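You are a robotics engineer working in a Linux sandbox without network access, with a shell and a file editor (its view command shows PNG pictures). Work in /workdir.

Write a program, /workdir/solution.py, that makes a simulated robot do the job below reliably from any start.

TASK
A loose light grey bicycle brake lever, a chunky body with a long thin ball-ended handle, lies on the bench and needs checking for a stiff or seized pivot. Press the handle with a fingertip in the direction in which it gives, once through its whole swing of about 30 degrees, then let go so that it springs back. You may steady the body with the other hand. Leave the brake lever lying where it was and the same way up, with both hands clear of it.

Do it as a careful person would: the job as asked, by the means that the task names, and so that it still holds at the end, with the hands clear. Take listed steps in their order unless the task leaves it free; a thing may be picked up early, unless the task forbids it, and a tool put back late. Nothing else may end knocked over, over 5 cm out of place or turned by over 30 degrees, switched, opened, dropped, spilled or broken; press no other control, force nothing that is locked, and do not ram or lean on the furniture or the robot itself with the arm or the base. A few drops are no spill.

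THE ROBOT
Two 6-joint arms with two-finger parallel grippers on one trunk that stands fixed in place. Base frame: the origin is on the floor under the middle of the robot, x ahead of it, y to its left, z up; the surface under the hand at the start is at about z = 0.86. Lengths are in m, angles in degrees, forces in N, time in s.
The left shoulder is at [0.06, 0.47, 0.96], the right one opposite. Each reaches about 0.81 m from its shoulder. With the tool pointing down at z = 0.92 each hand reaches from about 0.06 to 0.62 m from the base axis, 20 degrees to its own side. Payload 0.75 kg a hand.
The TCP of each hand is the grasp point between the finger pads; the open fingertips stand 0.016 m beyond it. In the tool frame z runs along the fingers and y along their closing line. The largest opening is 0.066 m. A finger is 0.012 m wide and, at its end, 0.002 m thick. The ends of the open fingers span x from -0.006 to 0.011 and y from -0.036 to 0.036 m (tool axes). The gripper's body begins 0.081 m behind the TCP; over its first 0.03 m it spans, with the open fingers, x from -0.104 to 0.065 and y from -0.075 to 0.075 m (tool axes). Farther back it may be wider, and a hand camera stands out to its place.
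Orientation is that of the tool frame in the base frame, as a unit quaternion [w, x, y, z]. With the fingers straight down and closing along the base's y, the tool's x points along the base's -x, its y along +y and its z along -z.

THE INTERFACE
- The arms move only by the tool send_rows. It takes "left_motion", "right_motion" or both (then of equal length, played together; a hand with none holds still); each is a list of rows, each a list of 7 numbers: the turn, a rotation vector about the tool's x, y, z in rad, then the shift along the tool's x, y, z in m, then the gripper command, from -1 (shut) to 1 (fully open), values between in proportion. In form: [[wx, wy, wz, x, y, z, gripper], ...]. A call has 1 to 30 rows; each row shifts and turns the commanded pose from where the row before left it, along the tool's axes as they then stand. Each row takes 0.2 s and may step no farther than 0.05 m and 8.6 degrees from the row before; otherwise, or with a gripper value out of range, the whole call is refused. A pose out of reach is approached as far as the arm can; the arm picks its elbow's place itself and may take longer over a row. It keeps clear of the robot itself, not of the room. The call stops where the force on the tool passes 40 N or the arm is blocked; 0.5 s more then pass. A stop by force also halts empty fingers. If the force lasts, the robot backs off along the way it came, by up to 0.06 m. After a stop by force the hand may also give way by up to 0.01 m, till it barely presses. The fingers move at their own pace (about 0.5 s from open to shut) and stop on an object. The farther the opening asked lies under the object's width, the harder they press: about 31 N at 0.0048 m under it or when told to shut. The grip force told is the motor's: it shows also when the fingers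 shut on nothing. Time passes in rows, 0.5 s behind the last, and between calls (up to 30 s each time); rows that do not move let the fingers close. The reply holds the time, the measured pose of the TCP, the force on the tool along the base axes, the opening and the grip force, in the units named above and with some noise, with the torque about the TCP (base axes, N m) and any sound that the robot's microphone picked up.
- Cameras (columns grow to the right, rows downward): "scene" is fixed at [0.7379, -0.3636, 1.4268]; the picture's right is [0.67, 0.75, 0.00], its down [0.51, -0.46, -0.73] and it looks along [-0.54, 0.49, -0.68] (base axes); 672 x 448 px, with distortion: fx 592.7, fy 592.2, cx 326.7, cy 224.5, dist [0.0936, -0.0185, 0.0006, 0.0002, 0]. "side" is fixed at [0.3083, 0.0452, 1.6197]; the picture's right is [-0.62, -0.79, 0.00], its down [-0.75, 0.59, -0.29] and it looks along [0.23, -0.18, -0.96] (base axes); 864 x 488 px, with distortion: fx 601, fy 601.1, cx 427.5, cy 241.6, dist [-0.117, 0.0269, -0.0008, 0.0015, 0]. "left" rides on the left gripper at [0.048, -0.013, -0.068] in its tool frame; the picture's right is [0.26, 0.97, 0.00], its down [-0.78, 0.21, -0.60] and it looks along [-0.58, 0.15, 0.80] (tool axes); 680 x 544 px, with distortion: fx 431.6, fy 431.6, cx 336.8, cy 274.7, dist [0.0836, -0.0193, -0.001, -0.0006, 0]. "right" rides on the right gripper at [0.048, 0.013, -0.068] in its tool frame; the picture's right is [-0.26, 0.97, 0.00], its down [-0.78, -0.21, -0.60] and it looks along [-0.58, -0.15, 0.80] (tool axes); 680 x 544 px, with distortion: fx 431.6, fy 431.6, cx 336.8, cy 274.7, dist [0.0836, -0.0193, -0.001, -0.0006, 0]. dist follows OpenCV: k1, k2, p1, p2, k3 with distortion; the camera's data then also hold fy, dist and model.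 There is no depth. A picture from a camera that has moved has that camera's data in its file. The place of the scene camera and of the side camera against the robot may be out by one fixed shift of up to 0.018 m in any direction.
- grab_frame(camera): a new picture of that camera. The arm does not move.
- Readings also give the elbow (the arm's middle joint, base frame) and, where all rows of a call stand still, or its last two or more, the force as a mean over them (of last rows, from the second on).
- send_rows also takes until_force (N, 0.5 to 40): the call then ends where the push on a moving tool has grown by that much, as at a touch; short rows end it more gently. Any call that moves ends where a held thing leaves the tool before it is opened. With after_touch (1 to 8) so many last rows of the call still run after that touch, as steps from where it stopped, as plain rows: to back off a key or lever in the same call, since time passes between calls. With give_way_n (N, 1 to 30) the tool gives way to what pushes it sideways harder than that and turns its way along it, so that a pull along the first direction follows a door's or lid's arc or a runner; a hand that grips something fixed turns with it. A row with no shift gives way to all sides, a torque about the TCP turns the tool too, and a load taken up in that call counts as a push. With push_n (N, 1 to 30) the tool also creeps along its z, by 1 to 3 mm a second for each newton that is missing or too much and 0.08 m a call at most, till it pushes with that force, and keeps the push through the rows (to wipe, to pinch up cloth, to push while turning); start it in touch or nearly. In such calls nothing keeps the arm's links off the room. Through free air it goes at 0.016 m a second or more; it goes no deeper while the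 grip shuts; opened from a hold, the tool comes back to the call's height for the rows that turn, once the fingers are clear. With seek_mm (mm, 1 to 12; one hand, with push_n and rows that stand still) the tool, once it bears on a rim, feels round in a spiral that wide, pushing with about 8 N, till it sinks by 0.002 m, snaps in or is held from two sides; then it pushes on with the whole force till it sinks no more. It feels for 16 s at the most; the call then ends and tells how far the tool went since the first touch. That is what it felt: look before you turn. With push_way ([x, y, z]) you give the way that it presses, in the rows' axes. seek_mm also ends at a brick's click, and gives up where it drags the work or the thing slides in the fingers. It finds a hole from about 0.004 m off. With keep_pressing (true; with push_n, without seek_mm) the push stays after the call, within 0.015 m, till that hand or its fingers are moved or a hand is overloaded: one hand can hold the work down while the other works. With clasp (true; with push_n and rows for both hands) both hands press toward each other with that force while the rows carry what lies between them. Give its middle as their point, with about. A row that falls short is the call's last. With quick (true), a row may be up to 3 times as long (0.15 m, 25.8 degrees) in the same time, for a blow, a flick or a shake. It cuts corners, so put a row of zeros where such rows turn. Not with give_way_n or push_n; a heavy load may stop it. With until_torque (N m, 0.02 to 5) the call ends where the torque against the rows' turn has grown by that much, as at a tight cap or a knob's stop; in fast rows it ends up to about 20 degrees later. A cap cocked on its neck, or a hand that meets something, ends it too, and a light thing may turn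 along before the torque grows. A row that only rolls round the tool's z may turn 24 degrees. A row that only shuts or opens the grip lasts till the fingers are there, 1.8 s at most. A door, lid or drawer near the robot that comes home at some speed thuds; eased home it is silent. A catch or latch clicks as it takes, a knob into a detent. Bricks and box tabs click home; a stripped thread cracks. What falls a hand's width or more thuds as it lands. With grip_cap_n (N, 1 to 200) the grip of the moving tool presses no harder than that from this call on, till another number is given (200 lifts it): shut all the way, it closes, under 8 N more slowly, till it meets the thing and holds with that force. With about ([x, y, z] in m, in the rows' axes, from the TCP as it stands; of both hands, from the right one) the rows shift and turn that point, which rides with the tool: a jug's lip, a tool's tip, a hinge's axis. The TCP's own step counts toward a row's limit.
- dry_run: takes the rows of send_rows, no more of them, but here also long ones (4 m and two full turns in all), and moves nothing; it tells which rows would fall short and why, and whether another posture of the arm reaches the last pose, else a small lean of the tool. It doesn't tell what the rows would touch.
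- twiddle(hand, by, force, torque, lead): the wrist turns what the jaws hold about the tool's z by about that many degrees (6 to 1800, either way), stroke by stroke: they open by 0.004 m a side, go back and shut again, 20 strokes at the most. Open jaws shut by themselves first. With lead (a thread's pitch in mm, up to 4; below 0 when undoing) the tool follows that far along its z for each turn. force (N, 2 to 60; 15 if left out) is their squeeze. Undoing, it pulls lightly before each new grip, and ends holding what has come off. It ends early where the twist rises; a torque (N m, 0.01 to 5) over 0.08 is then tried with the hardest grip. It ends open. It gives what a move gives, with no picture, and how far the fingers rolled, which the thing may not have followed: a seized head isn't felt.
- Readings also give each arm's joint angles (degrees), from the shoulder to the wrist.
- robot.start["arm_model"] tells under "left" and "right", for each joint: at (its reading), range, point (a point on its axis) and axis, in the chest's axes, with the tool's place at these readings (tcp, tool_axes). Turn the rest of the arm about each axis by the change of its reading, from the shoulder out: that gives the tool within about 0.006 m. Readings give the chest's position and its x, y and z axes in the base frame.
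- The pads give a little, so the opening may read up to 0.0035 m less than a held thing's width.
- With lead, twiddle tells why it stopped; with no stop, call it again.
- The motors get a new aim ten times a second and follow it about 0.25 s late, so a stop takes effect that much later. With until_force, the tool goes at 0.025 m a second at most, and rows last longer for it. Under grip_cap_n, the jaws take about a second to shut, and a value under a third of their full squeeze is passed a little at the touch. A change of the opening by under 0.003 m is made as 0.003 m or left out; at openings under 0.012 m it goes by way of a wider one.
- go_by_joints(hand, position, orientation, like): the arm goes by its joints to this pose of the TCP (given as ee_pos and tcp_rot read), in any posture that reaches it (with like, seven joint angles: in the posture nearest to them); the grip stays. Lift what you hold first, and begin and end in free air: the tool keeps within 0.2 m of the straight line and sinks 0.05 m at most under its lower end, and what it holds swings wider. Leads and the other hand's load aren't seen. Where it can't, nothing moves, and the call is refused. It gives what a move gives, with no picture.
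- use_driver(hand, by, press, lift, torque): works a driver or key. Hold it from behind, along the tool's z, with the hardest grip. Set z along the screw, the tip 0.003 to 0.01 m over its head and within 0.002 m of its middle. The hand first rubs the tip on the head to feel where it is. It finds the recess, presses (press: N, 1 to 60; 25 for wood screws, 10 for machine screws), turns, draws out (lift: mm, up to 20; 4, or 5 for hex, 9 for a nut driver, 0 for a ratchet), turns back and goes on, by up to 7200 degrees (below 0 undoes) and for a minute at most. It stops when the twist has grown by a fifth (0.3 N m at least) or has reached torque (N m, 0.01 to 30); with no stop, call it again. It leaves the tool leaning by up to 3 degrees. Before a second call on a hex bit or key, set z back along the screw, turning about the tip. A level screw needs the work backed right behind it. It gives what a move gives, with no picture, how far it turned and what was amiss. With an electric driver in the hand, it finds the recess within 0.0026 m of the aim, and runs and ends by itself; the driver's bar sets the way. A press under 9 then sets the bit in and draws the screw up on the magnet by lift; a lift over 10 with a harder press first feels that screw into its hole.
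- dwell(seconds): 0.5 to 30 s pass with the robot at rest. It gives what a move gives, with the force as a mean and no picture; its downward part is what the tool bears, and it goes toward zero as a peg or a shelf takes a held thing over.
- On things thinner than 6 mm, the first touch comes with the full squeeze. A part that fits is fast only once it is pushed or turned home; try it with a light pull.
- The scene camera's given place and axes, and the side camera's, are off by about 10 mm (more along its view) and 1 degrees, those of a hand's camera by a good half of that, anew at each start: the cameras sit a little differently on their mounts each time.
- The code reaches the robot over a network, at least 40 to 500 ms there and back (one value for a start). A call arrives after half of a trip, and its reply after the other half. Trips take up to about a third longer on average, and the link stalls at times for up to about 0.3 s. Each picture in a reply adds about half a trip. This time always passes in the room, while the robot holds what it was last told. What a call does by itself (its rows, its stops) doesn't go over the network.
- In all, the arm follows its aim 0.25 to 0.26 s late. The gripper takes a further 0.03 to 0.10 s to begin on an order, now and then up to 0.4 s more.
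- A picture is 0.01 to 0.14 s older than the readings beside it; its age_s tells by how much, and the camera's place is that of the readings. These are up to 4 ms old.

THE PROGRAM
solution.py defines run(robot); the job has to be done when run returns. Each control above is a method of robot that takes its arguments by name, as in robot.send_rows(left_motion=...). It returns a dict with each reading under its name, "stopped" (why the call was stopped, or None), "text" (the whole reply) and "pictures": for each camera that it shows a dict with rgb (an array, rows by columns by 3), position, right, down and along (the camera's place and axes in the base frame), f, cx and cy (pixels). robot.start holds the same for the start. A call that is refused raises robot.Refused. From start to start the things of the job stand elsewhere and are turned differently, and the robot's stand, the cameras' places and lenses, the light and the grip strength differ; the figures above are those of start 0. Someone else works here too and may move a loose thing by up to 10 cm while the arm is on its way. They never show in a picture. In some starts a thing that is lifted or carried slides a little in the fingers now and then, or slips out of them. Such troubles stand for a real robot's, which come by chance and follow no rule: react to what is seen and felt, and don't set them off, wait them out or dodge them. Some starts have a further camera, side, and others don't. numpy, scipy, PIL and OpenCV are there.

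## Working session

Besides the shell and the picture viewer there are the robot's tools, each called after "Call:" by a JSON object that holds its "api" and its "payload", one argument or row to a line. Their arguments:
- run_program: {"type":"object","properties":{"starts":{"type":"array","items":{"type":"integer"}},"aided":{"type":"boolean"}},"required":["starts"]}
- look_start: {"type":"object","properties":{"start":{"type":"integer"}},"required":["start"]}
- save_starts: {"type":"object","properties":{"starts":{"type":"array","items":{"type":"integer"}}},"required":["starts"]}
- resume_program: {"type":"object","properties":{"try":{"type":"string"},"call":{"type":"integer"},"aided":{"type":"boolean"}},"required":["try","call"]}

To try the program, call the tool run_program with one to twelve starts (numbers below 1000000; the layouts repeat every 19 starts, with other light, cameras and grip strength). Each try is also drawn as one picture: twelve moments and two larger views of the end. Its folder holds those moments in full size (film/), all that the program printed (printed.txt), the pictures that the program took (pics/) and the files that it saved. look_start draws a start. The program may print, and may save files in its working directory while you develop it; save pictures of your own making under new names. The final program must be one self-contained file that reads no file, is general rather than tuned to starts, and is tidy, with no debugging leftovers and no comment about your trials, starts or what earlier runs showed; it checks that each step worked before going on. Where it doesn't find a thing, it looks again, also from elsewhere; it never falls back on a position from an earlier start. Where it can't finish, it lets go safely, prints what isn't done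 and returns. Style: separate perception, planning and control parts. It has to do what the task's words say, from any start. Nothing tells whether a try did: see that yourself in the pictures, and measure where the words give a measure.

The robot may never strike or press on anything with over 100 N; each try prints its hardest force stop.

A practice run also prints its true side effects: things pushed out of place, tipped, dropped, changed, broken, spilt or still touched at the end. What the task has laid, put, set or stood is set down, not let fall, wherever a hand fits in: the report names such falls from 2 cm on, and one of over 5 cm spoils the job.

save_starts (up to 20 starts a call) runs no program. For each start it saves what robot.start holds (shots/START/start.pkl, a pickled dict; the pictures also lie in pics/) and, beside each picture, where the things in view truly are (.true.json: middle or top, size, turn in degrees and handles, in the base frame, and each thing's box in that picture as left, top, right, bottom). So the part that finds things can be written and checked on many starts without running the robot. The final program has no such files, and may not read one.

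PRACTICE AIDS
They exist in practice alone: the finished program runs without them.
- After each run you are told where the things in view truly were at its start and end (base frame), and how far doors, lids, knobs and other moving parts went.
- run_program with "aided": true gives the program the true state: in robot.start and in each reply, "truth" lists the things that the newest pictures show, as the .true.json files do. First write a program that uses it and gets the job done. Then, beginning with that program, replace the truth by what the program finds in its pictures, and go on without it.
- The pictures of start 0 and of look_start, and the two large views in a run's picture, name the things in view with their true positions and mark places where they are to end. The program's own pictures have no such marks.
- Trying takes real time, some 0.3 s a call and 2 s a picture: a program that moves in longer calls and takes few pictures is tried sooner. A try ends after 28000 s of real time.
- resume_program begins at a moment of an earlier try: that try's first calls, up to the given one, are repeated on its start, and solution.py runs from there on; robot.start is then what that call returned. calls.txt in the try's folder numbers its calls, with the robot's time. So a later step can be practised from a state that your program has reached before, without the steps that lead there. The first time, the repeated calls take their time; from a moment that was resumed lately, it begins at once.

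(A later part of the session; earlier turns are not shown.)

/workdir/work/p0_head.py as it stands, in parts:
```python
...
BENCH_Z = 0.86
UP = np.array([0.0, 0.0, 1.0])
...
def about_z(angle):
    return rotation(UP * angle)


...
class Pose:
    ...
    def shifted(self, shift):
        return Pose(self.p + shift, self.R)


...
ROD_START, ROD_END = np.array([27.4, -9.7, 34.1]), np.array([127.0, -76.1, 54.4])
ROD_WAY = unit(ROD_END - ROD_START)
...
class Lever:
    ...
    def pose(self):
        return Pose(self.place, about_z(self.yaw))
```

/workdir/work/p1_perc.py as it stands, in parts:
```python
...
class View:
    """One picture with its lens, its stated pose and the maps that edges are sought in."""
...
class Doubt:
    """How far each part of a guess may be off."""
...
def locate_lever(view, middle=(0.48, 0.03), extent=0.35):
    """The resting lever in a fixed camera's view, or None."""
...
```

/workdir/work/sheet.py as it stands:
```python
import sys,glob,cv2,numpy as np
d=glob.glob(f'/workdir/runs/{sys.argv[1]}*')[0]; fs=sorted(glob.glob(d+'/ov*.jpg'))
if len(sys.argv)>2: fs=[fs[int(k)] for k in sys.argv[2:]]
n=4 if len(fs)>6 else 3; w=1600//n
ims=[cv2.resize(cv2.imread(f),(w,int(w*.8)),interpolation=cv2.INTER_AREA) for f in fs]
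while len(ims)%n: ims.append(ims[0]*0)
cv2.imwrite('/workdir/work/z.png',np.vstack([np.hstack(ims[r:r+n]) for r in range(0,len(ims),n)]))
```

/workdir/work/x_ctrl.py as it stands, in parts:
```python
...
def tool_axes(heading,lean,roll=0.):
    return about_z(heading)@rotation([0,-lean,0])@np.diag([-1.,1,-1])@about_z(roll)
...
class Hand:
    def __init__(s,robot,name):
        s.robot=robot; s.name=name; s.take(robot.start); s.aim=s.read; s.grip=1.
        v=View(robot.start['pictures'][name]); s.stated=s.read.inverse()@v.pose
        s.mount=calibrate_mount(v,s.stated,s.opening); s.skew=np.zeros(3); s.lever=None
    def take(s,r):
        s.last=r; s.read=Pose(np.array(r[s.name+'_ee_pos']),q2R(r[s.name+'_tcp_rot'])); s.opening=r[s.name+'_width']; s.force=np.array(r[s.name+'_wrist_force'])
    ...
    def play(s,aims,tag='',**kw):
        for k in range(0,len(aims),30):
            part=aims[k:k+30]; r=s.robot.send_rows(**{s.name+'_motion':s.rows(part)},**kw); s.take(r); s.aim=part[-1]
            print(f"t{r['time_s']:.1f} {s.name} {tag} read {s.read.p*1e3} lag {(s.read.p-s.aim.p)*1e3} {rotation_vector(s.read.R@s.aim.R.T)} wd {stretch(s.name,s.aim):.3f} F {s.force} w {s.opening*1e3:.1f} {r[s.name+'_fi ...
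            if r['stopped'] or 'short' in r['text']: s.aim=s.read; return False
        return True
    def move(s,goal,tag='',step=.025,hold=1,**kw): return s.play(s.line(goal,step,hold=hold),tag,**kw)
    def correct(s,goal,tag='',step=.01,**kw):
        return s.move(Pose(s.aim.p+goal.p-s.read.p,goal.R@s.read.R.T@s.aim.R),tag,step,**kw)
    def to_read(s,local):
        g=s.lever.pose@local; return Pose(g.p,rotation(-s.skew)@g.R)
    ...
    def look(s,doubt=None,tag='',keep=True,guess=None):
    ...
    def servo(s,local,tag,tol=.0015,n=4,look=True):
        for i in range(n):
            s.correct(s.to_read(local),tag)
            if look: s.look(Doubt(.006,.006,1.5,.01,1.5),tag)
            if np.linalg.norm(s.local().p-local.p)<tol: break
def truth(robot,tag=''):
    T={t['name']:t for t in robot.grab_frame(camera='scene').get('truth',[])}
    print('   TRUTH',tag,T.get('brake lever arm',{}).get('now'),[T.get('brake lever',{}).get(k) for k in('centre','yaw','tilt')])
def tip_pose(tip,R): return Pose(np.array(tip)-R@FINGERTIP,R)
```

Call:
{"api": "run_program", "payload": {
  "starts": [4],
  "aided": true
}}

```text
start 4: the program ran to its end; ended at 53 s after 39 calls; force stops 0; side effects: none; picture: runs/004_start4/film.png
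truly, at the start (base frame, m): brake lever arm middle [0.449, -0.058, 0.903], turned to -0.0 degrees (shut 0.0, open 30.0); brake lever middle [0.38, 0.0, 0.882], turned -90.0 degrees; spanner middle [0.53, 0.17, 0.864], turned -96.0 degrees; hex key middle [0.61, 0.21, 0.862], turned -110.0 degrees; scooter wheel middle [0.61, -0.05, 0.885], turned 180.0 degrees; hub nut middle [0.67, 0.095, 0.944], turned 180.0 degrees; nut middle [0.59, 0.27, 0.864], turned -140.0 degrees; sanding block middle [0.54, -0.28, 0.875], turned -170.0 degrees; wheel hub middle [0.67, 0.095, 0.909], turned 180.0 degrees; nut middle [0.59, 0.305, 0.864], turned -160.0 degrees; nut middle [0.59, 0.34, 0.864], turned 180.0 degrees; cross screwdriver middle [0.51, 0.41, 0.875], turned -85.0 degrees; right bench drawer middle [0.424, -0.3, 0.723], slid to 0.0 (shut 0.0, open 0.34); grease tin middle [0.67, 0.31, 0.874], turned 180.0 degrees
truly, at the end (base frame, m): brake lever arm middle [0.428, -0.079, 0.903], turned to -0.0 degrees (shut 0.0, open 30.0); brake lever middle [0.389, 0.003, 0.882], turned -114.0 degrees; scooter wheel middle [0.61, -0.05, 0.885], turned 180.0 degrees; sanding block middle [0.54, -0.28, 0.875], turned -170.0 degrees; hub nut middle [0.67, 0.095, 0.944], turned 180.0 degrees; spanner middle [0.53, 0.17, 0.864], turned -96.0 degrees; wheel hub middle [0.67, 0.095, 0.909], turned 180.0 degrees; sponge middle [0.68, -0.29, 0.876]; cross screwdriver middle [0.51, 0.41, 0.875], turned -85.0 degrees; right bench drawer middle [0.424, -0.3, 0.723], slid to 0.0 (shut 0.0, open 0.34); hex key middle [0.61, 0.21, 0.862], turned -110.0 degrees; nut middle [0.59, 0.305, 0.864], turned -160.0 degrees; nut middle [0.59, 0.27, 0.864], turned -140.0 degrees; nut middle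 [0.59, 0.34, 0.864], turned 180.0 degrees; pump chuck middle [0.806, 0.07, 0.875], turned -180.0 degrees; grease tin middle [0.67, 0.31, 0.874], turned 180.0 degrees
truly, parts that move: brake lever arm turns from 0 (shut) to 30 (open) degrees: -0 at the start, -0 to -0 on the way, -0 at the end; right bench drawer slides from 0 (shut) to 340 (open) mm: 0 at the start, 0 to 0 on the way, 0 at the end; gauge needle turns from 0 (shut) to 240 (open) degrees: -0 at the start, -0 to -0 on the way, -0 at the end
th (-0.0, [0.389, -0.003, 0.887], -104.0, 17)
t26.3 right push read [462.1 -82.9 884.2] lag [ -1.3   0.9 -14.8] [-0.9  1.4  0.2] wd 0.496 F [17.2 15.8 -2.1] w 0.0 22.9  
   look right  [381.6 -24.  859.6] yaw 3.7 sw -0.8+-3.3 skew [1.8 1.8 0.5] q 0.00 0.01 n2 local [ 76.8 -63.7  24.6] truth (-0.0, [0.39, -0.003, 0.887], -107.0, 17)
t28.3 right push read [459.7 -87.3 884.4] lag [ -0.9   0.6 -14.6] [-1.   1.4  0.2] wd 0.491 F [16.1 17.  -0.9] w 0.0 22.4  
   look right  [381.6 -24.  859.6] yaw 3.6 sw -0.1+-3.3 skew [1.8 1.8 0.5] q 0.00 0.01 n3 local [ 74.1 -68.   24.8] truth (-0.0, [0.391, -0.003, 0.887], -110.0, 17)
t30.4 right push read [455.9 -92.1 884.6] lag [ -2.   -0.  -14.4] [-1.1  1.4  0.3] wd 0.486 F [16.  15.1 -2.2] w 0.0 22.4  
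   look right  [381.5 -24.  859.6] yaw 3.5 sw 1.1+-3.4 skew [1.8 1.8 0.5] q 0.00 0.01 n2 local [ 70.  -72.5  25. ] truth (-0.0, [0.392, -0.003, 0.887], -113.0, 17)
t32.4 right push read [453.1 -97.1 885.1] lag [ -2.   -0.8 -13.9] [-0.9  1.4  0.2] wd 0.482 F [16.4 14.8 -2.5] w 0.0 22.5  
   look right  [381.5 -24.1 859.6] yaw 3.6 sw -0.0+-10.0 skew [1.8 1.8 0.5] q 0.00 0.00 n0 local [ 66.9 -77.3  25.5] truth (-0.0, [0.393, -0.004, 0.887], -115.0, 17)
t34.9 right back read [458.9 -91.1 896.5] lag [-1.7 -3.2 -2.5] [-0.2  0.4  0.1] wd 0.491 F [-12.  -11.9  -3. ] w 0.0 22.8  
   TRUTH  -0.0 [[0.39, 0.0, 0.884], -115.0, 7]
t37.2 right back read [465.8 -82.8 901.6] lag [-0.4 -3.2  2.6] [0.3 0.2 0.1] wd 0.500 F [-15.9 -14.2  -1.6] w 0.0 22.4  
   TRUTH  -0.0 [[0.389, 0.003, 0.882], -114.0, 0]
t39.6 right back read [470.2 -74.2 900.4] lag [-1.5 -2.9  1.4] [0.1 0.2 0.1] wd 0.510 F [-15.5 -14.7  -1.1] w 0.0 22.7  
   TRUTH  -0.0 [[0.389, 0.003, 0.882], -114.0, 0]
t41.9 right back read [476.  -66.4 900.5] lag [-1.3 -3.4  1.5] [0.1 0.1 0.3] wd 0.519 F [-15.8 -15.6  -1.7] w 0.0 22.8  
   TRUTH  -0.0 [[0.389, 0.003, 0.882], -114.0, 0]
t43.7 right up read [476. -64. 976.] lag [ -1.3  -1.  -23. ] [-1.6  2.   0.3] wd 0.551 F [-1.9 -2.3 -9.1] w 0.0 22.8  
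t45.9 right free read [471.4 -70.9 981.6] lag [ -0.3   0.4 -17.4] [-1.3  1.5  0.2] wd 0.542 F [21.3 18.7  4.8] w 0.0 22.2  
t48.1 right free read [466.1 -79.  983.1] lag [ -0.1   0.6 -15.9] [-1.3  1.5  0.2] wd 0.534 F [19.9 19.2  4.1] w 0.0 22.5  
t50.3 right free read [461.  -87.6 983.8] lag [  0.4   0.3 -15.2] [-1.2  1.5  0.3] wd 0.525 F [19.8 16.4  3.1] w 0.0 22.7  
t52.5 right free read [455.1 -95.8 984.7] lag [  0.    0.5 -14.3] [-1.2  1.5  0.3] wd 0.516 F [17.6 16.8  3. ] w 0.0 23.0
```

```bash
cd /workdir/work; head -24 ../runs/004_start4/printed.txt | cut -c1-220; python3 sheet.py 004 0 1 2 3 5 7
```

```text
t4.9 left  read [ 283.   296.8 1079.6] lag [ 3.  -3.2 -0.4] [-0.3  0.1 -0. ] wd 0.400 F [ 8.2 -8.3  5.6] w 66.0 0.0  
t8.7 right view read [ 433.3  -69.8 1015.5] lag [-1.2 -2.9 -0.5] [-0.1  0.4  0.1] wd 0.525 F [-13.5 -16.   -5. ] w 66.0 0.1  
   look right  [378.5 -17.2 860.8] yaw 3.9 sw -0.0+-0.0 skew [3.9 3.  0.8] q 0.86 0.94 n357 local [ 51.1 -56.2 154.7] truth (-0.0, [0.38, 0.0, 0.882], -90.0, 0)
t12.0 right above read [472.7 -52.3 957.5] lag [-3.3 -1.5  0.3] [-0.2  0.6  0. ] wd 0.542 F [-16.4 -15.9  -3. ] w 0.0 22.8  
   look right above [380.1 -22.8 859.9] yaw 3.8 sw -0.0+-0.0 skew [2.5 3.3 0.3] q 0.58 0.85 n173 local [ 90.5 -35.6  97.6] truth (-0.0, [0.38, 0.0, 0.882], -90.0, 0)
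t13.1 right above read [479.9 -56.7 949.5] lag [ 0.2  1.3 -6. ] [-0.5  0.6  0.1] wd 0.535 F [12.9 12.2  4.8] w 0.0 22.9  
   look right above [381.5 -24.1 859.6] yaw 3.6 sw -0.0+-0.0 skew [1.8 1.8 0.5] q 0.60 0.87 n160 local [ 96.2 -38.7  89.9] truth (-0.0, [0.38, 0.0, 0.882], -90.0, 0)
t15.1 right down read [477.7 -60.6 918.2] lag [0.3 1.8 6.6] [ 0.2 -0.4  0.2] wd 0.519 F [1.4 1.9 5.8] w 0.0 22.9  
t16.3 right down read [477.7 -61.6 905.2] lag [0.4 1.4 6.2] [ 0.4 -0.4  0.3] wd 0.519 F [3.  3.3 5.9] w 0.0 22.5  
   look right  [381.4 -25.7 855.3] yaw 3.5 sw -0.0+-0.0 skew [1.9 1.8 0.4] q 0.00 0.93 n113 local [ 93.7 -43.4  45.6] truth (-0.0, [0.381, -0.001, 0.883], -91.0, 4)
t18.3 right push read [474.4 -66.4 895.7] lag [-0.1  0.7 -3.3] [-0.2  0.5  0.4] wd 0.514 F [8.1 9.  3.6] w 0.0 22.7  
   look right  [380.4 -26.9 849.3] yaw 3.5 sw 1.4+-3.0 skew [2.  1.9 0.2] q 0.00 0.97 n122 local [ 90.1 -48.   36.1] truth (-0.0, [0.384, -0.002, 0.885], -95.0, 10)
t20.3 right push read [471.4 -70.  889.2] lag [-0.3  1.3 -9.8] [-0.7  1.   0.3] wd 0.510 F [12.9 12.   0.2] w 0.0 22.6  
   look right  [380.7 -29.  845.6] yaw 3.4 sw 2.4+-3.0 skew [ 2.  2. -0.] q 0.00 0.94 n125 local [ 86.8 -51.4  29.6] truth (-0.0, [0.386, -0.002, 0.887], -98.0, 14)
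t22.3 right push read [467.2 -75.  884.1] lag [ -1.8   0.5 -14.9] [-1.1  1.4  0.3] wd 0.505 F [18.2 15.8 -1.1] w 0.0 22.7  
   look right  [379.4 -30.6 855.1] yaw 3.6 sw -0.4+-3.0 skew [ 2.2  2.3 -0.3] q 0.00 0.22 n40 local [ 82.3 -56.1  24.5] truth (-0.0, [0.388, -0.002, 0.887], -102.0, 17)
t24.3 right push read [465.3 -78.6 884. ] lag [ -0.9   1.  -15. ] [-0.9  1.4  0.2] wd 0.500 F [16.9 15.8 -1.7] w 0.0 22.3  
   look right  [379.7 -20.1 873.3] yaw 3.2 sw 4.1+-3.0 skew [2.2 2.4 0.8] q 0.00 0.33 n59 local [ 80.2 -59.6  24.4] truth (-0.0, [0.389, -0.003, 0.887], -104.0, 17)
t26.3 right push read [462.1 -82.9 884.2] lag [ -1.3   0.9 -14.8] [-0.9  1.4  0.2] wd 0.496 F [17.2 15.8 -2.1] w 0.0 22.9  
   look right  [381.6 -24.  859.6] yaw 3.7 sw -0.8+-3.3 skew [1.8 1.8 0.5] q 0.00 0.01 n2 local [ 76.8 -63.7  24.6] truth (-0.0, [0.39, -0.003, 0.887], -107.0, 17)
t28.3 right push read [459.7 -87.3 884.4] lag [ -0.9   0.6 -14.6] [-1.   1.4  0.2] wd 0.491 F [16.1 17.  -0.9] w 0.0 22.4  
   look right  [381.6 -24.  859.6] yaw 3.6 sw -0.1+-3.3 skew [1.8 1.8 0.5] q 0.00 0.01 n3 local [ 74.1 -68.   24.8] truth (-0.0, [0.391, -0.003, 0.887], -110.0, 17)
t30.4 right push read [455.9 -92.1 884.6] lag [ -2.   -0.  -14.4] [-1.1  1.4  0.3] wd 0.486 F [16.  15.1 -2.2] w 0.0 22.4  
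   look right  [381.5 -24.  859.6] yaw 3.5 sw 1.1+-3.4 skew [1.8 1.8 0.5] q 0.00 0.01 n2 local [ 70.  -72.5  25. ] truth (-0.0, [0.392, -0.003, 0.887], -113.0, 17)
```

View /workdir/work/z.png

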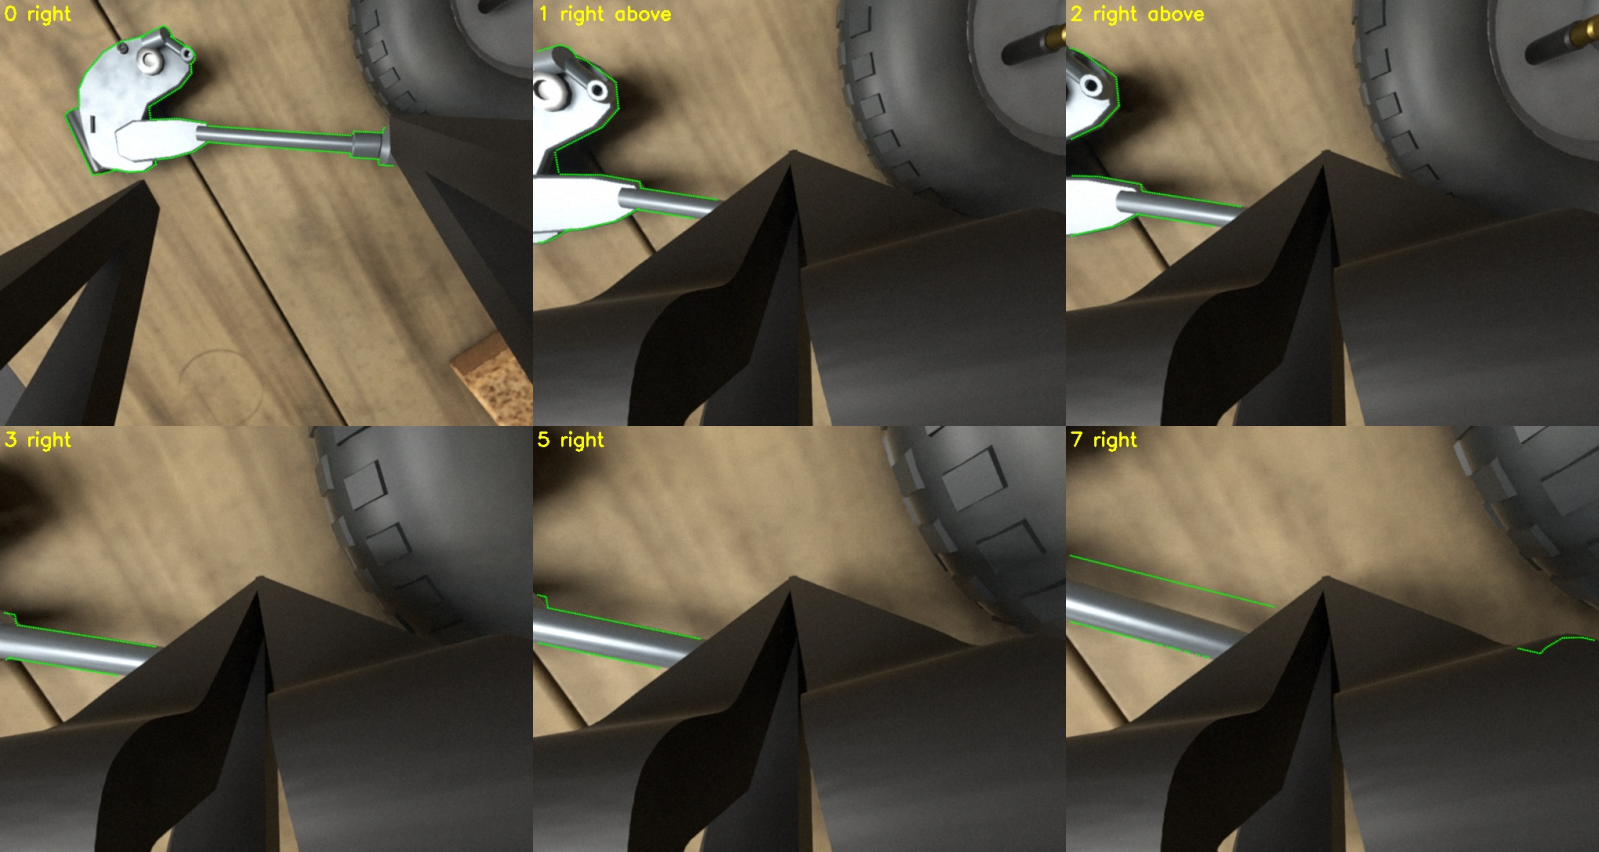

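```bash
cd /workdir/work; python3 - <<'E'
s=open('x_ctrl.py').read()
s=s.replace("s.take(r); s.aim=part[-1]\n","s.take(r); s.aim=part[-1]\n            HIST.append((s.name,tag,s.aim.p,s.aim.R,s.read.p,s.read.R,r[s.name+'_joint angles'],s.force)); pickle.dump((s.robot.start['arm_model'],HIST),open('hist.pkl','wb'))\n")
s=s.replace("LOG=[]","LOG=[];HIST=[]")
open('x_ctrl.py','w').write(s)
E
cat > x2.py <<'E'
def run(robot):
    L,R=Hand(robot,'left'),Hand(robot,'right')
    lever=locate_lever(View(robot.start['pictures']['scene'])).lever; lever=replace(lever,place=np.array([*lever.place[:2],BENCH_Z]))
    L.lever=R.lever=lever
    n=np.array([.555,.832,0]); c=(ROD_START+72*ROD_WAY)/1e3
    L.move(Pose(np.array([.3,.25,1.05]),tool_axes(-5,30,90)))
    axr=tool_axes(56,25,90)
    R.move(R.to_read(tip_pose([0.0,0.0,0.15],axr)),'view'); R.look()
    R.move(R.to_read(tip_pose([0.05,-0.15,0.15],axr)),'park')
    axl=tool_axes(-5,30,180); g=np.array([.023,.0355,.018])
    L.move(L.to_read(tip_pose(g+[-0.01,0,0.11],axl)),'view'); L.look()
    L.grip=2*0.046/0.066-1
    L.servo(tip_pose(g+[0.0,0,0.045],axl),'above',n=3)
    L.servo(tip_pose(g+[0.0,0,0.0],axl),'down',n=4)
    L.grip=-1; L.move(L.aim,'shut',hold=8); L.look(Doubt(.006,.006,3,.01,1.5),'held')
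    R.grip=2*0.04/0.066-1
    far=lambda tip,R_:tip_pose(tip-R_[:,1]*np.sign(R_[:,1]@n)*0.02,R_)
    tip=c+n*0.018-[0,0,0.012]
    R.servo(far(tip+[0,0,0.05],axr),'above',n=2)
    R.servo(far(tip,axr),'down',n=3)
    R.move(R.aim.shifted(UP*0.012),'preload')
    z=R.read.p[2]; p0=R.read.p; t0=c+n*0.018
    way=R.lever.pose.R
    for k in range(1,19):
        t=about_z(-k*2.4)@t0
        goal=Pose(p0+way@(t-t0),R.read.R)
        R.correct(goal,'push%d'%k,step=.003,hold=2)
        g=L.look(Doubt(.003,.003,2,5,1),'swing')
        T={t['name']:t for t in R.last['truth']}
        if g.lever.swing>29.5 and k>14: break
    for j in range(k-2,-1,-2):
        t=about_z(-j*2.4)@t0
        R.correct(Pose(p0+way@(t-t0),R.read.R),'back',step=.003,hold=2); g=L.look(Doubt(.003,.003,2,8,1),'swing')
    R.move(R.aim.shifted(UP*0.1),'up')
    L.grip=2*0.046/0.066-1; L.move(L.aim,'open',hold=5)
    L.move(L.aim.shifted(UP*0.1),'up'); truth(robot)
E
cat p0_head.py p1_perc.py x_ctrl.py x2.py > ../solution.py
```

```text
(no output)
```

Call:
{"api": "run_program", "payload": {
  "starts": [18],
  "aided": true
}}

```text
start 18: the program ran to its end; ended at 91 s after 91 calls; force stops 2, the hardest at 40 N; side effects: none; picture: runs/005_start18/film.png
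truly, at the start (base frame, m): brake lever arm middle [0.499, -0.008, 0.903], turned to -0.0 degrees (shut 0.0, open 30.0); brake lever middle [0.43, 0.05, 0.882], turned -90.0 degrees; sanding block middle [0.59, -0.23, 0.875], turned -170.0 degrees; spanner middle [0.58, 0.22, 0.864], turned -96.0 degrees; right bench drawer middle [0.474, -0.25, 0.723], slid to 0.0 (shut 0.0, open 0.34); scooter wheel middle [0.66, 0.0, 0.885], turned 180.0 degrees; hex key middle [0.66, 0.26, 0.862], turned -110.0 degrees; short mudguard middle [0.39, -0.55, 0.886], turned -92.0 degrees; sponge middle [0.73, -0.24, 0.876]; hub nut middle [0.72, 0.145, 0.944], turned 180.0 degrees; nut middle [0.64, 0.32, 0.864], turned -140.0 degrees; wheel hub middle [0.72, 0.145, 0.909], turned 180.0 degrees; nut middle [0.64, 0.355, 0.864], turned -160.0 degrees; nut middle [0.64, 0.39, 0.864], turned 180.0 degrees; cross screwdriver middle [0.56, 0.46, 0.875], turned -85.0 degrees
truly, at the end (base frame, m): brake lever arm middle [0.488, -0.017, 0.903], turned to -0.0 degrees (shut 0.0, open 30.0); brake lever middle [0.436, 0.057, 0.882], turned -105.0 degrees; scooter wheel middle [0.66, 0.0, 0.885], turned -180.0 degrees; sanding block middle [0.59, -0.23, 0.875], turned -170.0 degrees; spanner middle [0.58, 0.22, 0.864], turned -96.0 degrees; hub nut middle [0.72, 0.145, 0.944], turned 180.0 degrees; wheel hub middle [0.72, 0.145, 0.909], turned 180.0 degrees; hex key middle [0.66, 0.26, 0.862], turned -110.0 degrees; sponge middle [0.73, -0.24, 0.876]; right bench drawer middle [0.474, -0.25, 0.723], slid to 0.0 (shut 0.0, open 0.34); nut middle [0.64, 0.32, 0.864], turned -140.0 degrees; gauge needle middle [0.845, -0.121, 0.93], turned to -0.0 degrees (shut 0.0, open 240.0);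 nut middle [0.64, 0.355, 0.864], turned -160.0 degrees; pump chuck middle [0.856, 0.12, 0.875], turned -180.0 degrees; nut middle [0.64, 0.39, 0.864], turned 180.0 degrees; grease tin middle [0.72, 0.36, 0.874], turned 180.0 degrees
truly, parts that move: brake lever arm turns from 0 (shut) to 30 (open) degrees: -0 at the start, -0 to -0 on the way, -0 at the end; right bench drawer slides from 0 (shut) to 340 (open) mm: 0 at the start, 0 to 0 on the way, 0 at the end; gauge needle turns from 0 (shut) to 240 (open) degrees: -0 at the start, -0 to -0 on the way, -0 at the end; pump handle slides from 0 (shut) to 160 (open) mm: 155 at the start, 155 to 155 on the way, 155 at the end
15.3] [ 0.9 -0.7 -0.2] wd 0.542 F [-24.  -15.5   6.8] w 40.6 1.5  ['stops so far: 2, the hardest at 40 N']
   look left swing [433.5  26.4 848.8] yaw -23.1 sw 11.8+-8.0 skew [-12.1 -13.    8.4] q 0.51 0.00 n105 local [ 8.5 52.4 53.2] truth (-0.0, [0.432, 0.054, 0.882], -121.0, 0)
t78.2 right back read [506.6 -69.5 879.2] lag [-0.8  1.7 16.2] [ 0.9 -0.7 -0.2] wd 0.550 F [-24.2 -16.4   5.1] w 40.3 1.2  ['stops so far: 2, the hardest at 40 N']
   look left swing [433.2  26.8 848.9] yaw -23.0 sw 11.8+-8.0 skew [-11.5 -12.7   8.4] q 0.47 0.00 n98 local [ 9.1 52.1 53.1] truth (-0.0, [0.432, 0.054, 0.882], -121.0, 0)
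t80.2 right back read [513.7 -64.5 879.2] lag [ 2.3 -1.5 17.1] [ 0.9 -1.  -0.5] wd 0.558 F [-23.1 -16.6   6.7] w 40.3 1.5  ['stops so far: 2, the hardest at 40 N']
   look left swing [434.6  27.4 847.9] yaw -21.6 sw 11.8+-8.0 skew [-11.1 -13.4   7.8] q 0.58 0.00 n121 local [ 9.2 50.9 54.1] truth (-0.0, [0.432, 0.054, 0.882], -119.0, 0)
t82.1 right back read [518.4 -57.3 879.2] lag [ 5.4 -4.6 18. ] [ 0.9 -1.3 -0.8] wd 0.565 F [-20.6 -18.2   5.4] w 40.3 0.9  ['stops so far: 2, the hardest at 40 N']
   look left swing [436.1  28.7 847.3] yaw -19.4 sw 11.7+-0.8 skew [-10.5 -13.9   7.1] q 0.58 0.06 n120 local [10.2 48.8 54.7] truth (-0.0, [0.433, 0.054, 0.882], -116.0, 0)
t84.0 right back read [521.7 -47.5 879. ] lag [ 7.6 -5.4 18.7] [ 0.8 -1.4 -0.9] wd 0.571 F [-21.8 -20.6   6.7] w 40.3 0.1  ['stops so far: 2, the hardest at 40 N']
   look left swing [437.6  30.5 846.9] yaw -17.0 sw 10.8+-0.6 skew [ -9.5 -14.3   6.3] q 0.57 0.31 n127 local [11.3 46.1 55.1] truth (-0.0, [0.434, 0.055, 0.882], -114.0, 0)
t85.8 right back read [524.4 -39.2 879. ] lag [ 9.  -5.7 19.4] [ 0.8 -1.4 -0.9] wd 0.577 F [-24.2 -23.4   5.4] w 40.6 1.3  ['stops so far: 2, the hardest at 40 N']
   look left swing [439.   31.8 846.4] yaw -15.3 sw 10.6+-0.6 skew [ -8.5 -14.8   5.7] q 0.53 0.35 n121 local [11.6 44.2 55.6] truth (-0.0, [0.434, 0.056, 0.882], -111.0, 0)
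t87.5 right up read [515.6 -36.  941.2] lag [  0.2  -2.5 -18.4] [-1.   1.2 -0.1] wd 0.599 F [-4.2 -2.4 -9. ] w 40.0 0.1  ['stops so far: 2, the hardest at 40 N']
t89.5 left open read [461.6  70.7 905.3] lag [-0.3 -0.6  3.3] [-0.2 -0.1  0.2] wd 0.542 F [-9.9 11.7 -1.7] w 46.4 0.0  ['stops so far: 2, the hardest at 40 N']
t91.1 left up read [461.7  70.7 988.3] lag [ -0.2  -0.6 -13.7] [1.1 1.  0.3] wd 0.574 F [-1.5  1.4 -7.3] w 46.4 0.1  ['stops so far: 2, the hardest at 40 N']
   TRUTH  -0.0 [[0.436, 0.057, 0.882], -105.0, 0]
```

```bash
cd /workdir/work; head -60 ../runs/005_start18/printed.txt | sed "s/\['stops so.*//" | cut -c1-330; python3 sheet.py 005 0 1 3 6 8 9 10 11 13 15 20 28
```

```text
t6.5 left  read [ 299.6  248.7 1047.8] lag [-0.4 -1.3 -2.2] [0.3 0.5 0.2] wd 0.365 F [  5.9 -12.6   5.3] w 65.9 0.1  
t9.1 right view read [ 410.7    1.5 1024.7] lag [ 0.1 -4.1  0.7] [-0.3  0.2 -0. ] wd 0.563 F [-13.7 -20.6  -6.9] w 65.9 0.2  
   look right  [433.3  24.2 852. ] yaw -4.1 sw -0.0+-0.0 skew [ 2.1  0.1 -1.1] q 0.98 0.85 n354 local [-20.9 -24.3 172.7] truth (-0.0, [0.43, 0.05, 0.882], -90.0, 0)
t12.2 right park read [ 474.3 -133.7 1002.5] lag [  1.7   3.8 -13.4] [-0.8  1.3  0. ] wd 0.511 F [15.2 12.9  3. ] w 65.9 0.1  
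t15.6 left view read [ 411.1   53.7 1002.8] lag [0.6 3.1 4.2] [-0.1 -0.2  0.5] wd 0.526 F [-9.9 16.7 -4.2] w 65.9 0.1  
   look left  [432.3  40.2 853.2] yaw 1.6 sw 0.0+-0.0 skew [ 1.6 -3.7 -1.1] q 0.94 0.99 n355 local [-20.8  14.1 149.6] truth (-0.0, [0.43, 0.05, 0.882], -90.0, 0)
t19.1 left above read [441.1  73.4 932.1] lag [-0.3 -0.5  9.4] [-0.2 -0.4  0.2] wd 0.505 F [-0.5 -2.7  6.5] w 46.1 0.2  
   look left above [435.6  39.4 854.5] yaw 1.8 sw 0.0+-0.0 skew [ 2.1 -4.6 -1.4] q 0.92 0.95 n456 local [ 6.5 33.8 77.6] truth (-0.0, [0.43, 0.05, 0.882], -90.0, 0)
t20.4 left above read [443.9  77.4 923.6] lag [-1.5  0.6  4.9] [-0.  -0.2  0.4] wd 0.507 F [-9.4 11.6  0.2] w 46.1 0.0  
   look left above [435.9  39.1 854.8] yaw 1.7 sw 0.0+-0.0 skew [ 2.2 -4.8 -1.3] q 0.90 0.92 n419 local [ 9.2 38.1 68.8] truth (-0.0, [0.43, 0.05, 0.882], -90.0, 0)
t21.6 left above read [445.7  76.2 926.5] lag [-1.3  0.8  3. ] [-0.2  0.2  0.1] wd 0.510 F [-10.9  13.9  -2.8] w 46.1 0.0  
   look left above [435.7  38.9 854.5] yaw 1.7 sw 0.0+-0.0 skew [ 2.5 -4.9 -1.3] q 0.91 0.91 n429 local [11.1 37.  72. ] truth (-0.0, [0.43, 0.05, 0.882], -90.0, 0)
t23.5 left down read [452.2  73.1 901. ] lag [ 5.6 -1.9 20.8] [-1.8 -1.6  0.6] wd 0.498 F [ 2.2 -1.6 11.1] w 46.1 0.4  
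   look left down [441.1  36.5 857.5] yaw 1.9 sw 0.0+-0.0 skew [ -1.9 -10.1  -1.4] q 0.85 0.91 n438 local [12.3 36.2 43.5] truth (-0.0, [0.432, 0.048, 0.884], -90.0, 7)
t24.9 left down read [451.8  70.1 903.2] lag [ 6.9 -5.2 37.8] [-3.1 -3.4  0.5] wd 0.524 F [-12.9  14.5  17.7] w 45.4 0.0  
   look left down [439.8  34.1 858.1] yaw 1.6 sw 0.0+-0.0 skew [ -2.4 -10.6  -1.1] q 0.87 0.88 n419 local [13.  35.7 45.1] truth (-0.0, [0.433, 0.048, 0.885], -90.0, 8)
t26.2 left down read [453.3  68.1 903.3] lag [10.8 -8.  54.4] [-4.5 -4.4  0.6] wd 0.529 F [-15.7  17.9  24.5] w 45.4 0.1  
   look left down [441.6  32.3 858.9] yaw 1.0 sw 0.0+-0.0 skew [ -4.2 -12.8  -0.5] q 0.86 0.88 n420 local [12.3 35.6 44.4] truth (-0.0, [0.434, 0.047, 0.885], -92.0, 10)
t27.6 left down read [457.3  66.2 902.4] lag [ 16.4 -10.9  69.3] [-6.  -6.3  1.3] wd 0.538 F [-16.   19.6  29.5] w 45.8 0.1  
   look left down [445.2  29.2 860. ] yaw 0.6 sw 0.0+-0.0 skew [ -7.9 -18.4   0. ] q 0.85 0.87 n425 local [12.4 36.9 42.4] truth (-0.0, [0.437, 0.046, 0.887], -93.0, 17)
t28.7 left shut read [461.9  71.3 902. ] lag [21.  -5.8 68.9] [-4.9 -6.6  0.4] wd 0.538 F [-1.1  2.5 -0.4] w 24.3 0.0 stopped in row 1 (left hand): the force on the tool passed its limit at 40 N (the readings are from after the stop); the commanded pose is now the measured one 
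   look left held [442.8  19.8 858.8] yaw 3.1 sw 0.0+-0.0 skew [ -6.4 -20.   -1. ] q 0.77 0.48 n228 local [21.8 50.4 43.2] truth (-0.0, [0.433, 0.036, 0.887], -89.0, 17)
t32.1 right above read [515.  -43.9 946.8] lag [ 0.6 -0.6 -8.2] [-0.3  1.  -0.3] wd 0.568 F [-21.4 -19.2  -5.2] w 40.0 0.1  
   look right above [438.1  22.2 832.9] yaw -4.5 sw -0.0+-0.0 skew [ 1.2 -1.1 -0.5] q 0.00 0.76 n202 local [ 81.8 -59.8 113.9] truth (-0.0, [0.433, 0.036, 0.887], -89.0, 17)
t33.6 right above read [517.5 -39.4 924.3] lag [-2.4  2.  -6.4] [-0.5  0.8 -0. ] wd 0.569 F [-13.5 -11.2   1.1] w 40.0 0.1  
   look right above [434.6  24.5 831.1] yaw -3.8 sw -0.0+-0.0 skew [-0.8 -4.1 -1.2] q 0.00 0.81 n251 local [ 87.  -58.3  93.2] truth (-0.0, [0.432, 0.036, 0.887], -89.0, 16)
t35.8 right down read [520.4 -36.4 879.4] lag [0.2 4.2 2.2] [ 0.2  0.4 -0.4] wd 0.561 F [-3.8 -3.   8.8] w 40.3 1.6  
   look right down [433.3  24.9 828.5] yaw -3.2 sw -0.0+-0.0 skew [ -4.4 -10.9  -1.8] q 0.00 0.83 n416 local [ 90.4 -56.3  50.9] truth (-0.0, [0.432, 0.036, 0.887], -89.0, 16)
t37.2 right down read [521.7 -37.9 878.6] lag [ 4.8  3.8 12.7] [ 0.9 -1.1 -1. ] wd 0.568 F [-17.3 -15.    8.7] w 39.4 0.0  
   look right down [441.   18.4 827.5] yaw -2.6 sw -0.0+-0.0 skew [ -7.  -15.2  -2.4] q 0.00 0.88 n406 local [ 83.1 -52.7  51.1] truth (-0.0, [0.432, 0.036, 0.887], -89.0, 16)
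t38.6 right down read [523.3 -38.8 878.4] lag [ 2.6  7.9 23.9] [ 2.2 -0.9 -0.6] wd 0.579 F [-21.  -14.   14.1] w 39.0 0.0  
   look right down [440.5  18.5 826.9] yaw -2.4 sw -0.0+-0.0 skew [ -7.8 -15.3  -2.5] q 0.00 0.88 n400 local [ 85.1 -53.8  51.5] truth (-0.0, [0.432, 0.036, 0.887], -89.0, 16)
t39.8 right preload read [523.  -38.9 878.3] lag [ 2.3  7.8 11.8] [ 2.1 -0.7 -0.4] wd 0.581 F [-16.5  -9.6   7.6] w 38.4 0.0  
t41.1 right push1 read [521.7 -39.6 878.4] lag [ 2.7 11.1 11.9] [ 2.1 -0.6 -0. ] wd 0.577 F [-20.1 -14.3  -3.5] w 40.0 0.2 stopped in row 4 (right hand): the force on the tool passed its limit at 40 N (the readings are from after the stop); the commanded pose is now the measured one 
   look left swing [442.5  20.1 858.8] yaw 3.3 sw 2.0+-0.4 skew [ -6.7 -19.5  -1. ] q 0.73 0.82 n251 local [22.3 50.  43.2] truth (-0.0, [0.432, 0.036, 0.887], -89.0, 16)
t42.9 right push2 read [520.2 -41.5 878.3] lag [0.7 5.2 0. ] [ 0.4 -0.1 -0.1] wd 0.576 F [26.3 20.7  3.5] w 39.0 0.0  
   look left swing [442.4  19.9 859.1] yaw 3.4 sw 2.1+-0.4 skew [ -6.9 -19.2  -0.9] q 0.75 0.74 n249 local [22.5 50.1 42.9] truth (-0.0, [0.432, 0.036, 0.887], -89.0, 16)
t44.8 right push3 read [515.3 -48.6 878.4] lag [-1.5  7.1  0.1] [ 0.6 -0.2  0. ] wd 0.569 F [24.6 19.7  3.5] w 39.0 0.0  
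   look left swing [442.4  19.9 859.1] yaw 3.4 sw 1.9+-0.4 skew [ -6.9 -19.1  -0.9] q 0.76 0.74 n252 local [22.5 50.1 42.9] truth (-0.0, [0.432, 0.036, 0.887], -89.0, 16)
t46.4 right push4 read [513.3 -52.4 878.4] lag [-3.5  8.9  0.2] [ 0.7 -0.   0.2] wd 0.565 F [23.4 20.3  4.2] w 39.0 0.0  
   look left swing [442.2  19.9 859.4] yaw 2.3 sw 1.9+-0.4 skew [ -7.3 -19.3  -0.6] q 0.79 0.68 n253 local [21.8 50.5 42.6] truth (-0.0, [0.432, 0.037, 0.887], -91.0, 16)
t48.0 right push5 read [511.6 -57.4 878.8] lag [-4.9  9.3  0.7] [0.7 0.1 0.3] wd 0.562 F [21.8 19.6  3.2] w 39.0 0.0  
   look left swing [441.6  20.1 859.6] yaw 0.6 sw 1.4+-0.4 skew [ -7.7 -19.4  -0. ] q 0.81 0.58 n246 local [20.8 50.9 42.4] truth (-0.0, [0.432, 0.037, 0.887], -93.0, 17)
t49.5 right push6 read [510.6 -60.6 878.6] lag [-4.9 10.1  1. ] [0.8 0.  0.3] wd 0.559 F [21.  19.9  4.1] w 39.0 0.1  
   look left swing [441.4  20.1 859.7] yaw -0.6 sw 1.8+-0.4 skew [ -8.5 -19.7   0.4] q 0.81 0.57 n241 local [20.  51.5 42.3] truth (-0.0, [0.432, 0.038, 0.887], -95.0, 17)
t51.1 right push7 read [509.  -65.3 878.7] lag [-3.8  9.5  1.4] [ 1.  -0.1  0.3] wd 0.555 F [21.3 19.5  3.9] w 39.0 0.1  
   look left swing [440.7  20.3 860. ] yaw -2.3 sw 1.4+-0.4 skew [ -8.9 -19.3   1. ] q 0.78 0.52 n233 local [19.1 51.9 42. ] truth (-0.0, [0.432, 0.038, 0.887], -97.0, 17)
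t52.6 right push8 read [506.7 -69.4 878.9] lag [-2.3  8.1  2. ] [ 0.9 -0.3  0.2] wd 0.550 F [22.1 19.1  4.6] w 39.0 0.1  
   look left swing [440.   20.4 860.1] yaw -4.0 sw 1.4+-0.5 skew [ -9.3 -19.1   1.6] q 0.79 0.45 n226 local [18.3 52.3 41.9] truth (-0.0, [0.431, 0.039, 0.887], -99.0, 17)
t54.2 right push9 read [504.4 -73.2 878.9] lag [-0.2  6.1  2.6] [ 0.8 -0.5 -0.1] wd 0.545 F [22.  17.3  3.5] w 39.0 0.1  
   look left swing [439.1  20.7 860.1] yaw -5.4 sw 1.3+-0.5 skew [ -9.7 -18.8   2.2] q 0.82 0.41 n227 local [17.9 52.5 41.9] truth (-0.0, [0.431, 0.04, 0.887], -101.0, 17)
t55.7 right push10 read [501.7 -76.2 879. ] lag [2.1 4.1 3.3] [ 0.9 -0.6 -0.1] wd 0.540 F [22.8 16.8  4.3] w 39.0 0.0  
   look left swing [438.2  21.6 860.2] yaw -7.0 sw 1.2+-0.5 skew [-10.1 -18.4   2.8] q 0.76 0.39 n211 local [17.5 52.2 41.8] truth (-0.0, [0.431, 0.041, 0.887], -103.0, 17)
t57.3 right push11 read [498.1 -79.4 879. ] lag [4.1 1.9 4. ] [ 0.9 -1.  -0.3] wd 0.535 F [23.8 16.1  4. ] w 39.4 0.0  
   look left swing [437.6  22.3 860.3] yaw -8.6 sw 1.2+-0.5 skew [-10.7 -18.    3.4] q 0.77 0.37 n213 local [16.7 52.  41.7] truth (-0.0, [0.431, 0.042, 0.887], -105.0, 17)
t58.8 right push12 read [495.6 -80.7 879.1] lag [6.7 1.1 4.8] [ 0.9 -1.  -0.5] wd 0.531 F [23.9 14.1  4.1] w 39.4 0.1  
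   look left swing [437.4  22.6 860.4] yaw -9.6 sw 1.3+-0.5 skew [-10.9 -17.8   3.7] q 0.79 0.37 n221 local [15.9 52.1 41.6] truth (-0.0, [0.431, 0.043, 0.887], -107.0, 17)
t60.5 right push13 read [490.2 -83.3 879.1] lag [7.4 0.4 5.6] [ 0.8 -1.1 -0.5] wd 0.524 F [22.2 14.2  4.2] w 39.7 0.1  
   look left swing [436.6  23.5 860.5] yaw -11.6 sw 1.0+-0.5 skew [-11.4 -17.1   4.5] q 0.80 0.37 n229 local [15.1 51.9 41.5] truth (-0.0, [0.431, 0.044, 0.887], -109.0, 17)
t62.1 right push14 read [486.6 -85.4 879.3] lag [7.9 0.1 6.6] [ 0.9 -1.3 -0.5] wd 0.520 F [21.6 12.9  6.1] w 39.7 0.2  
```

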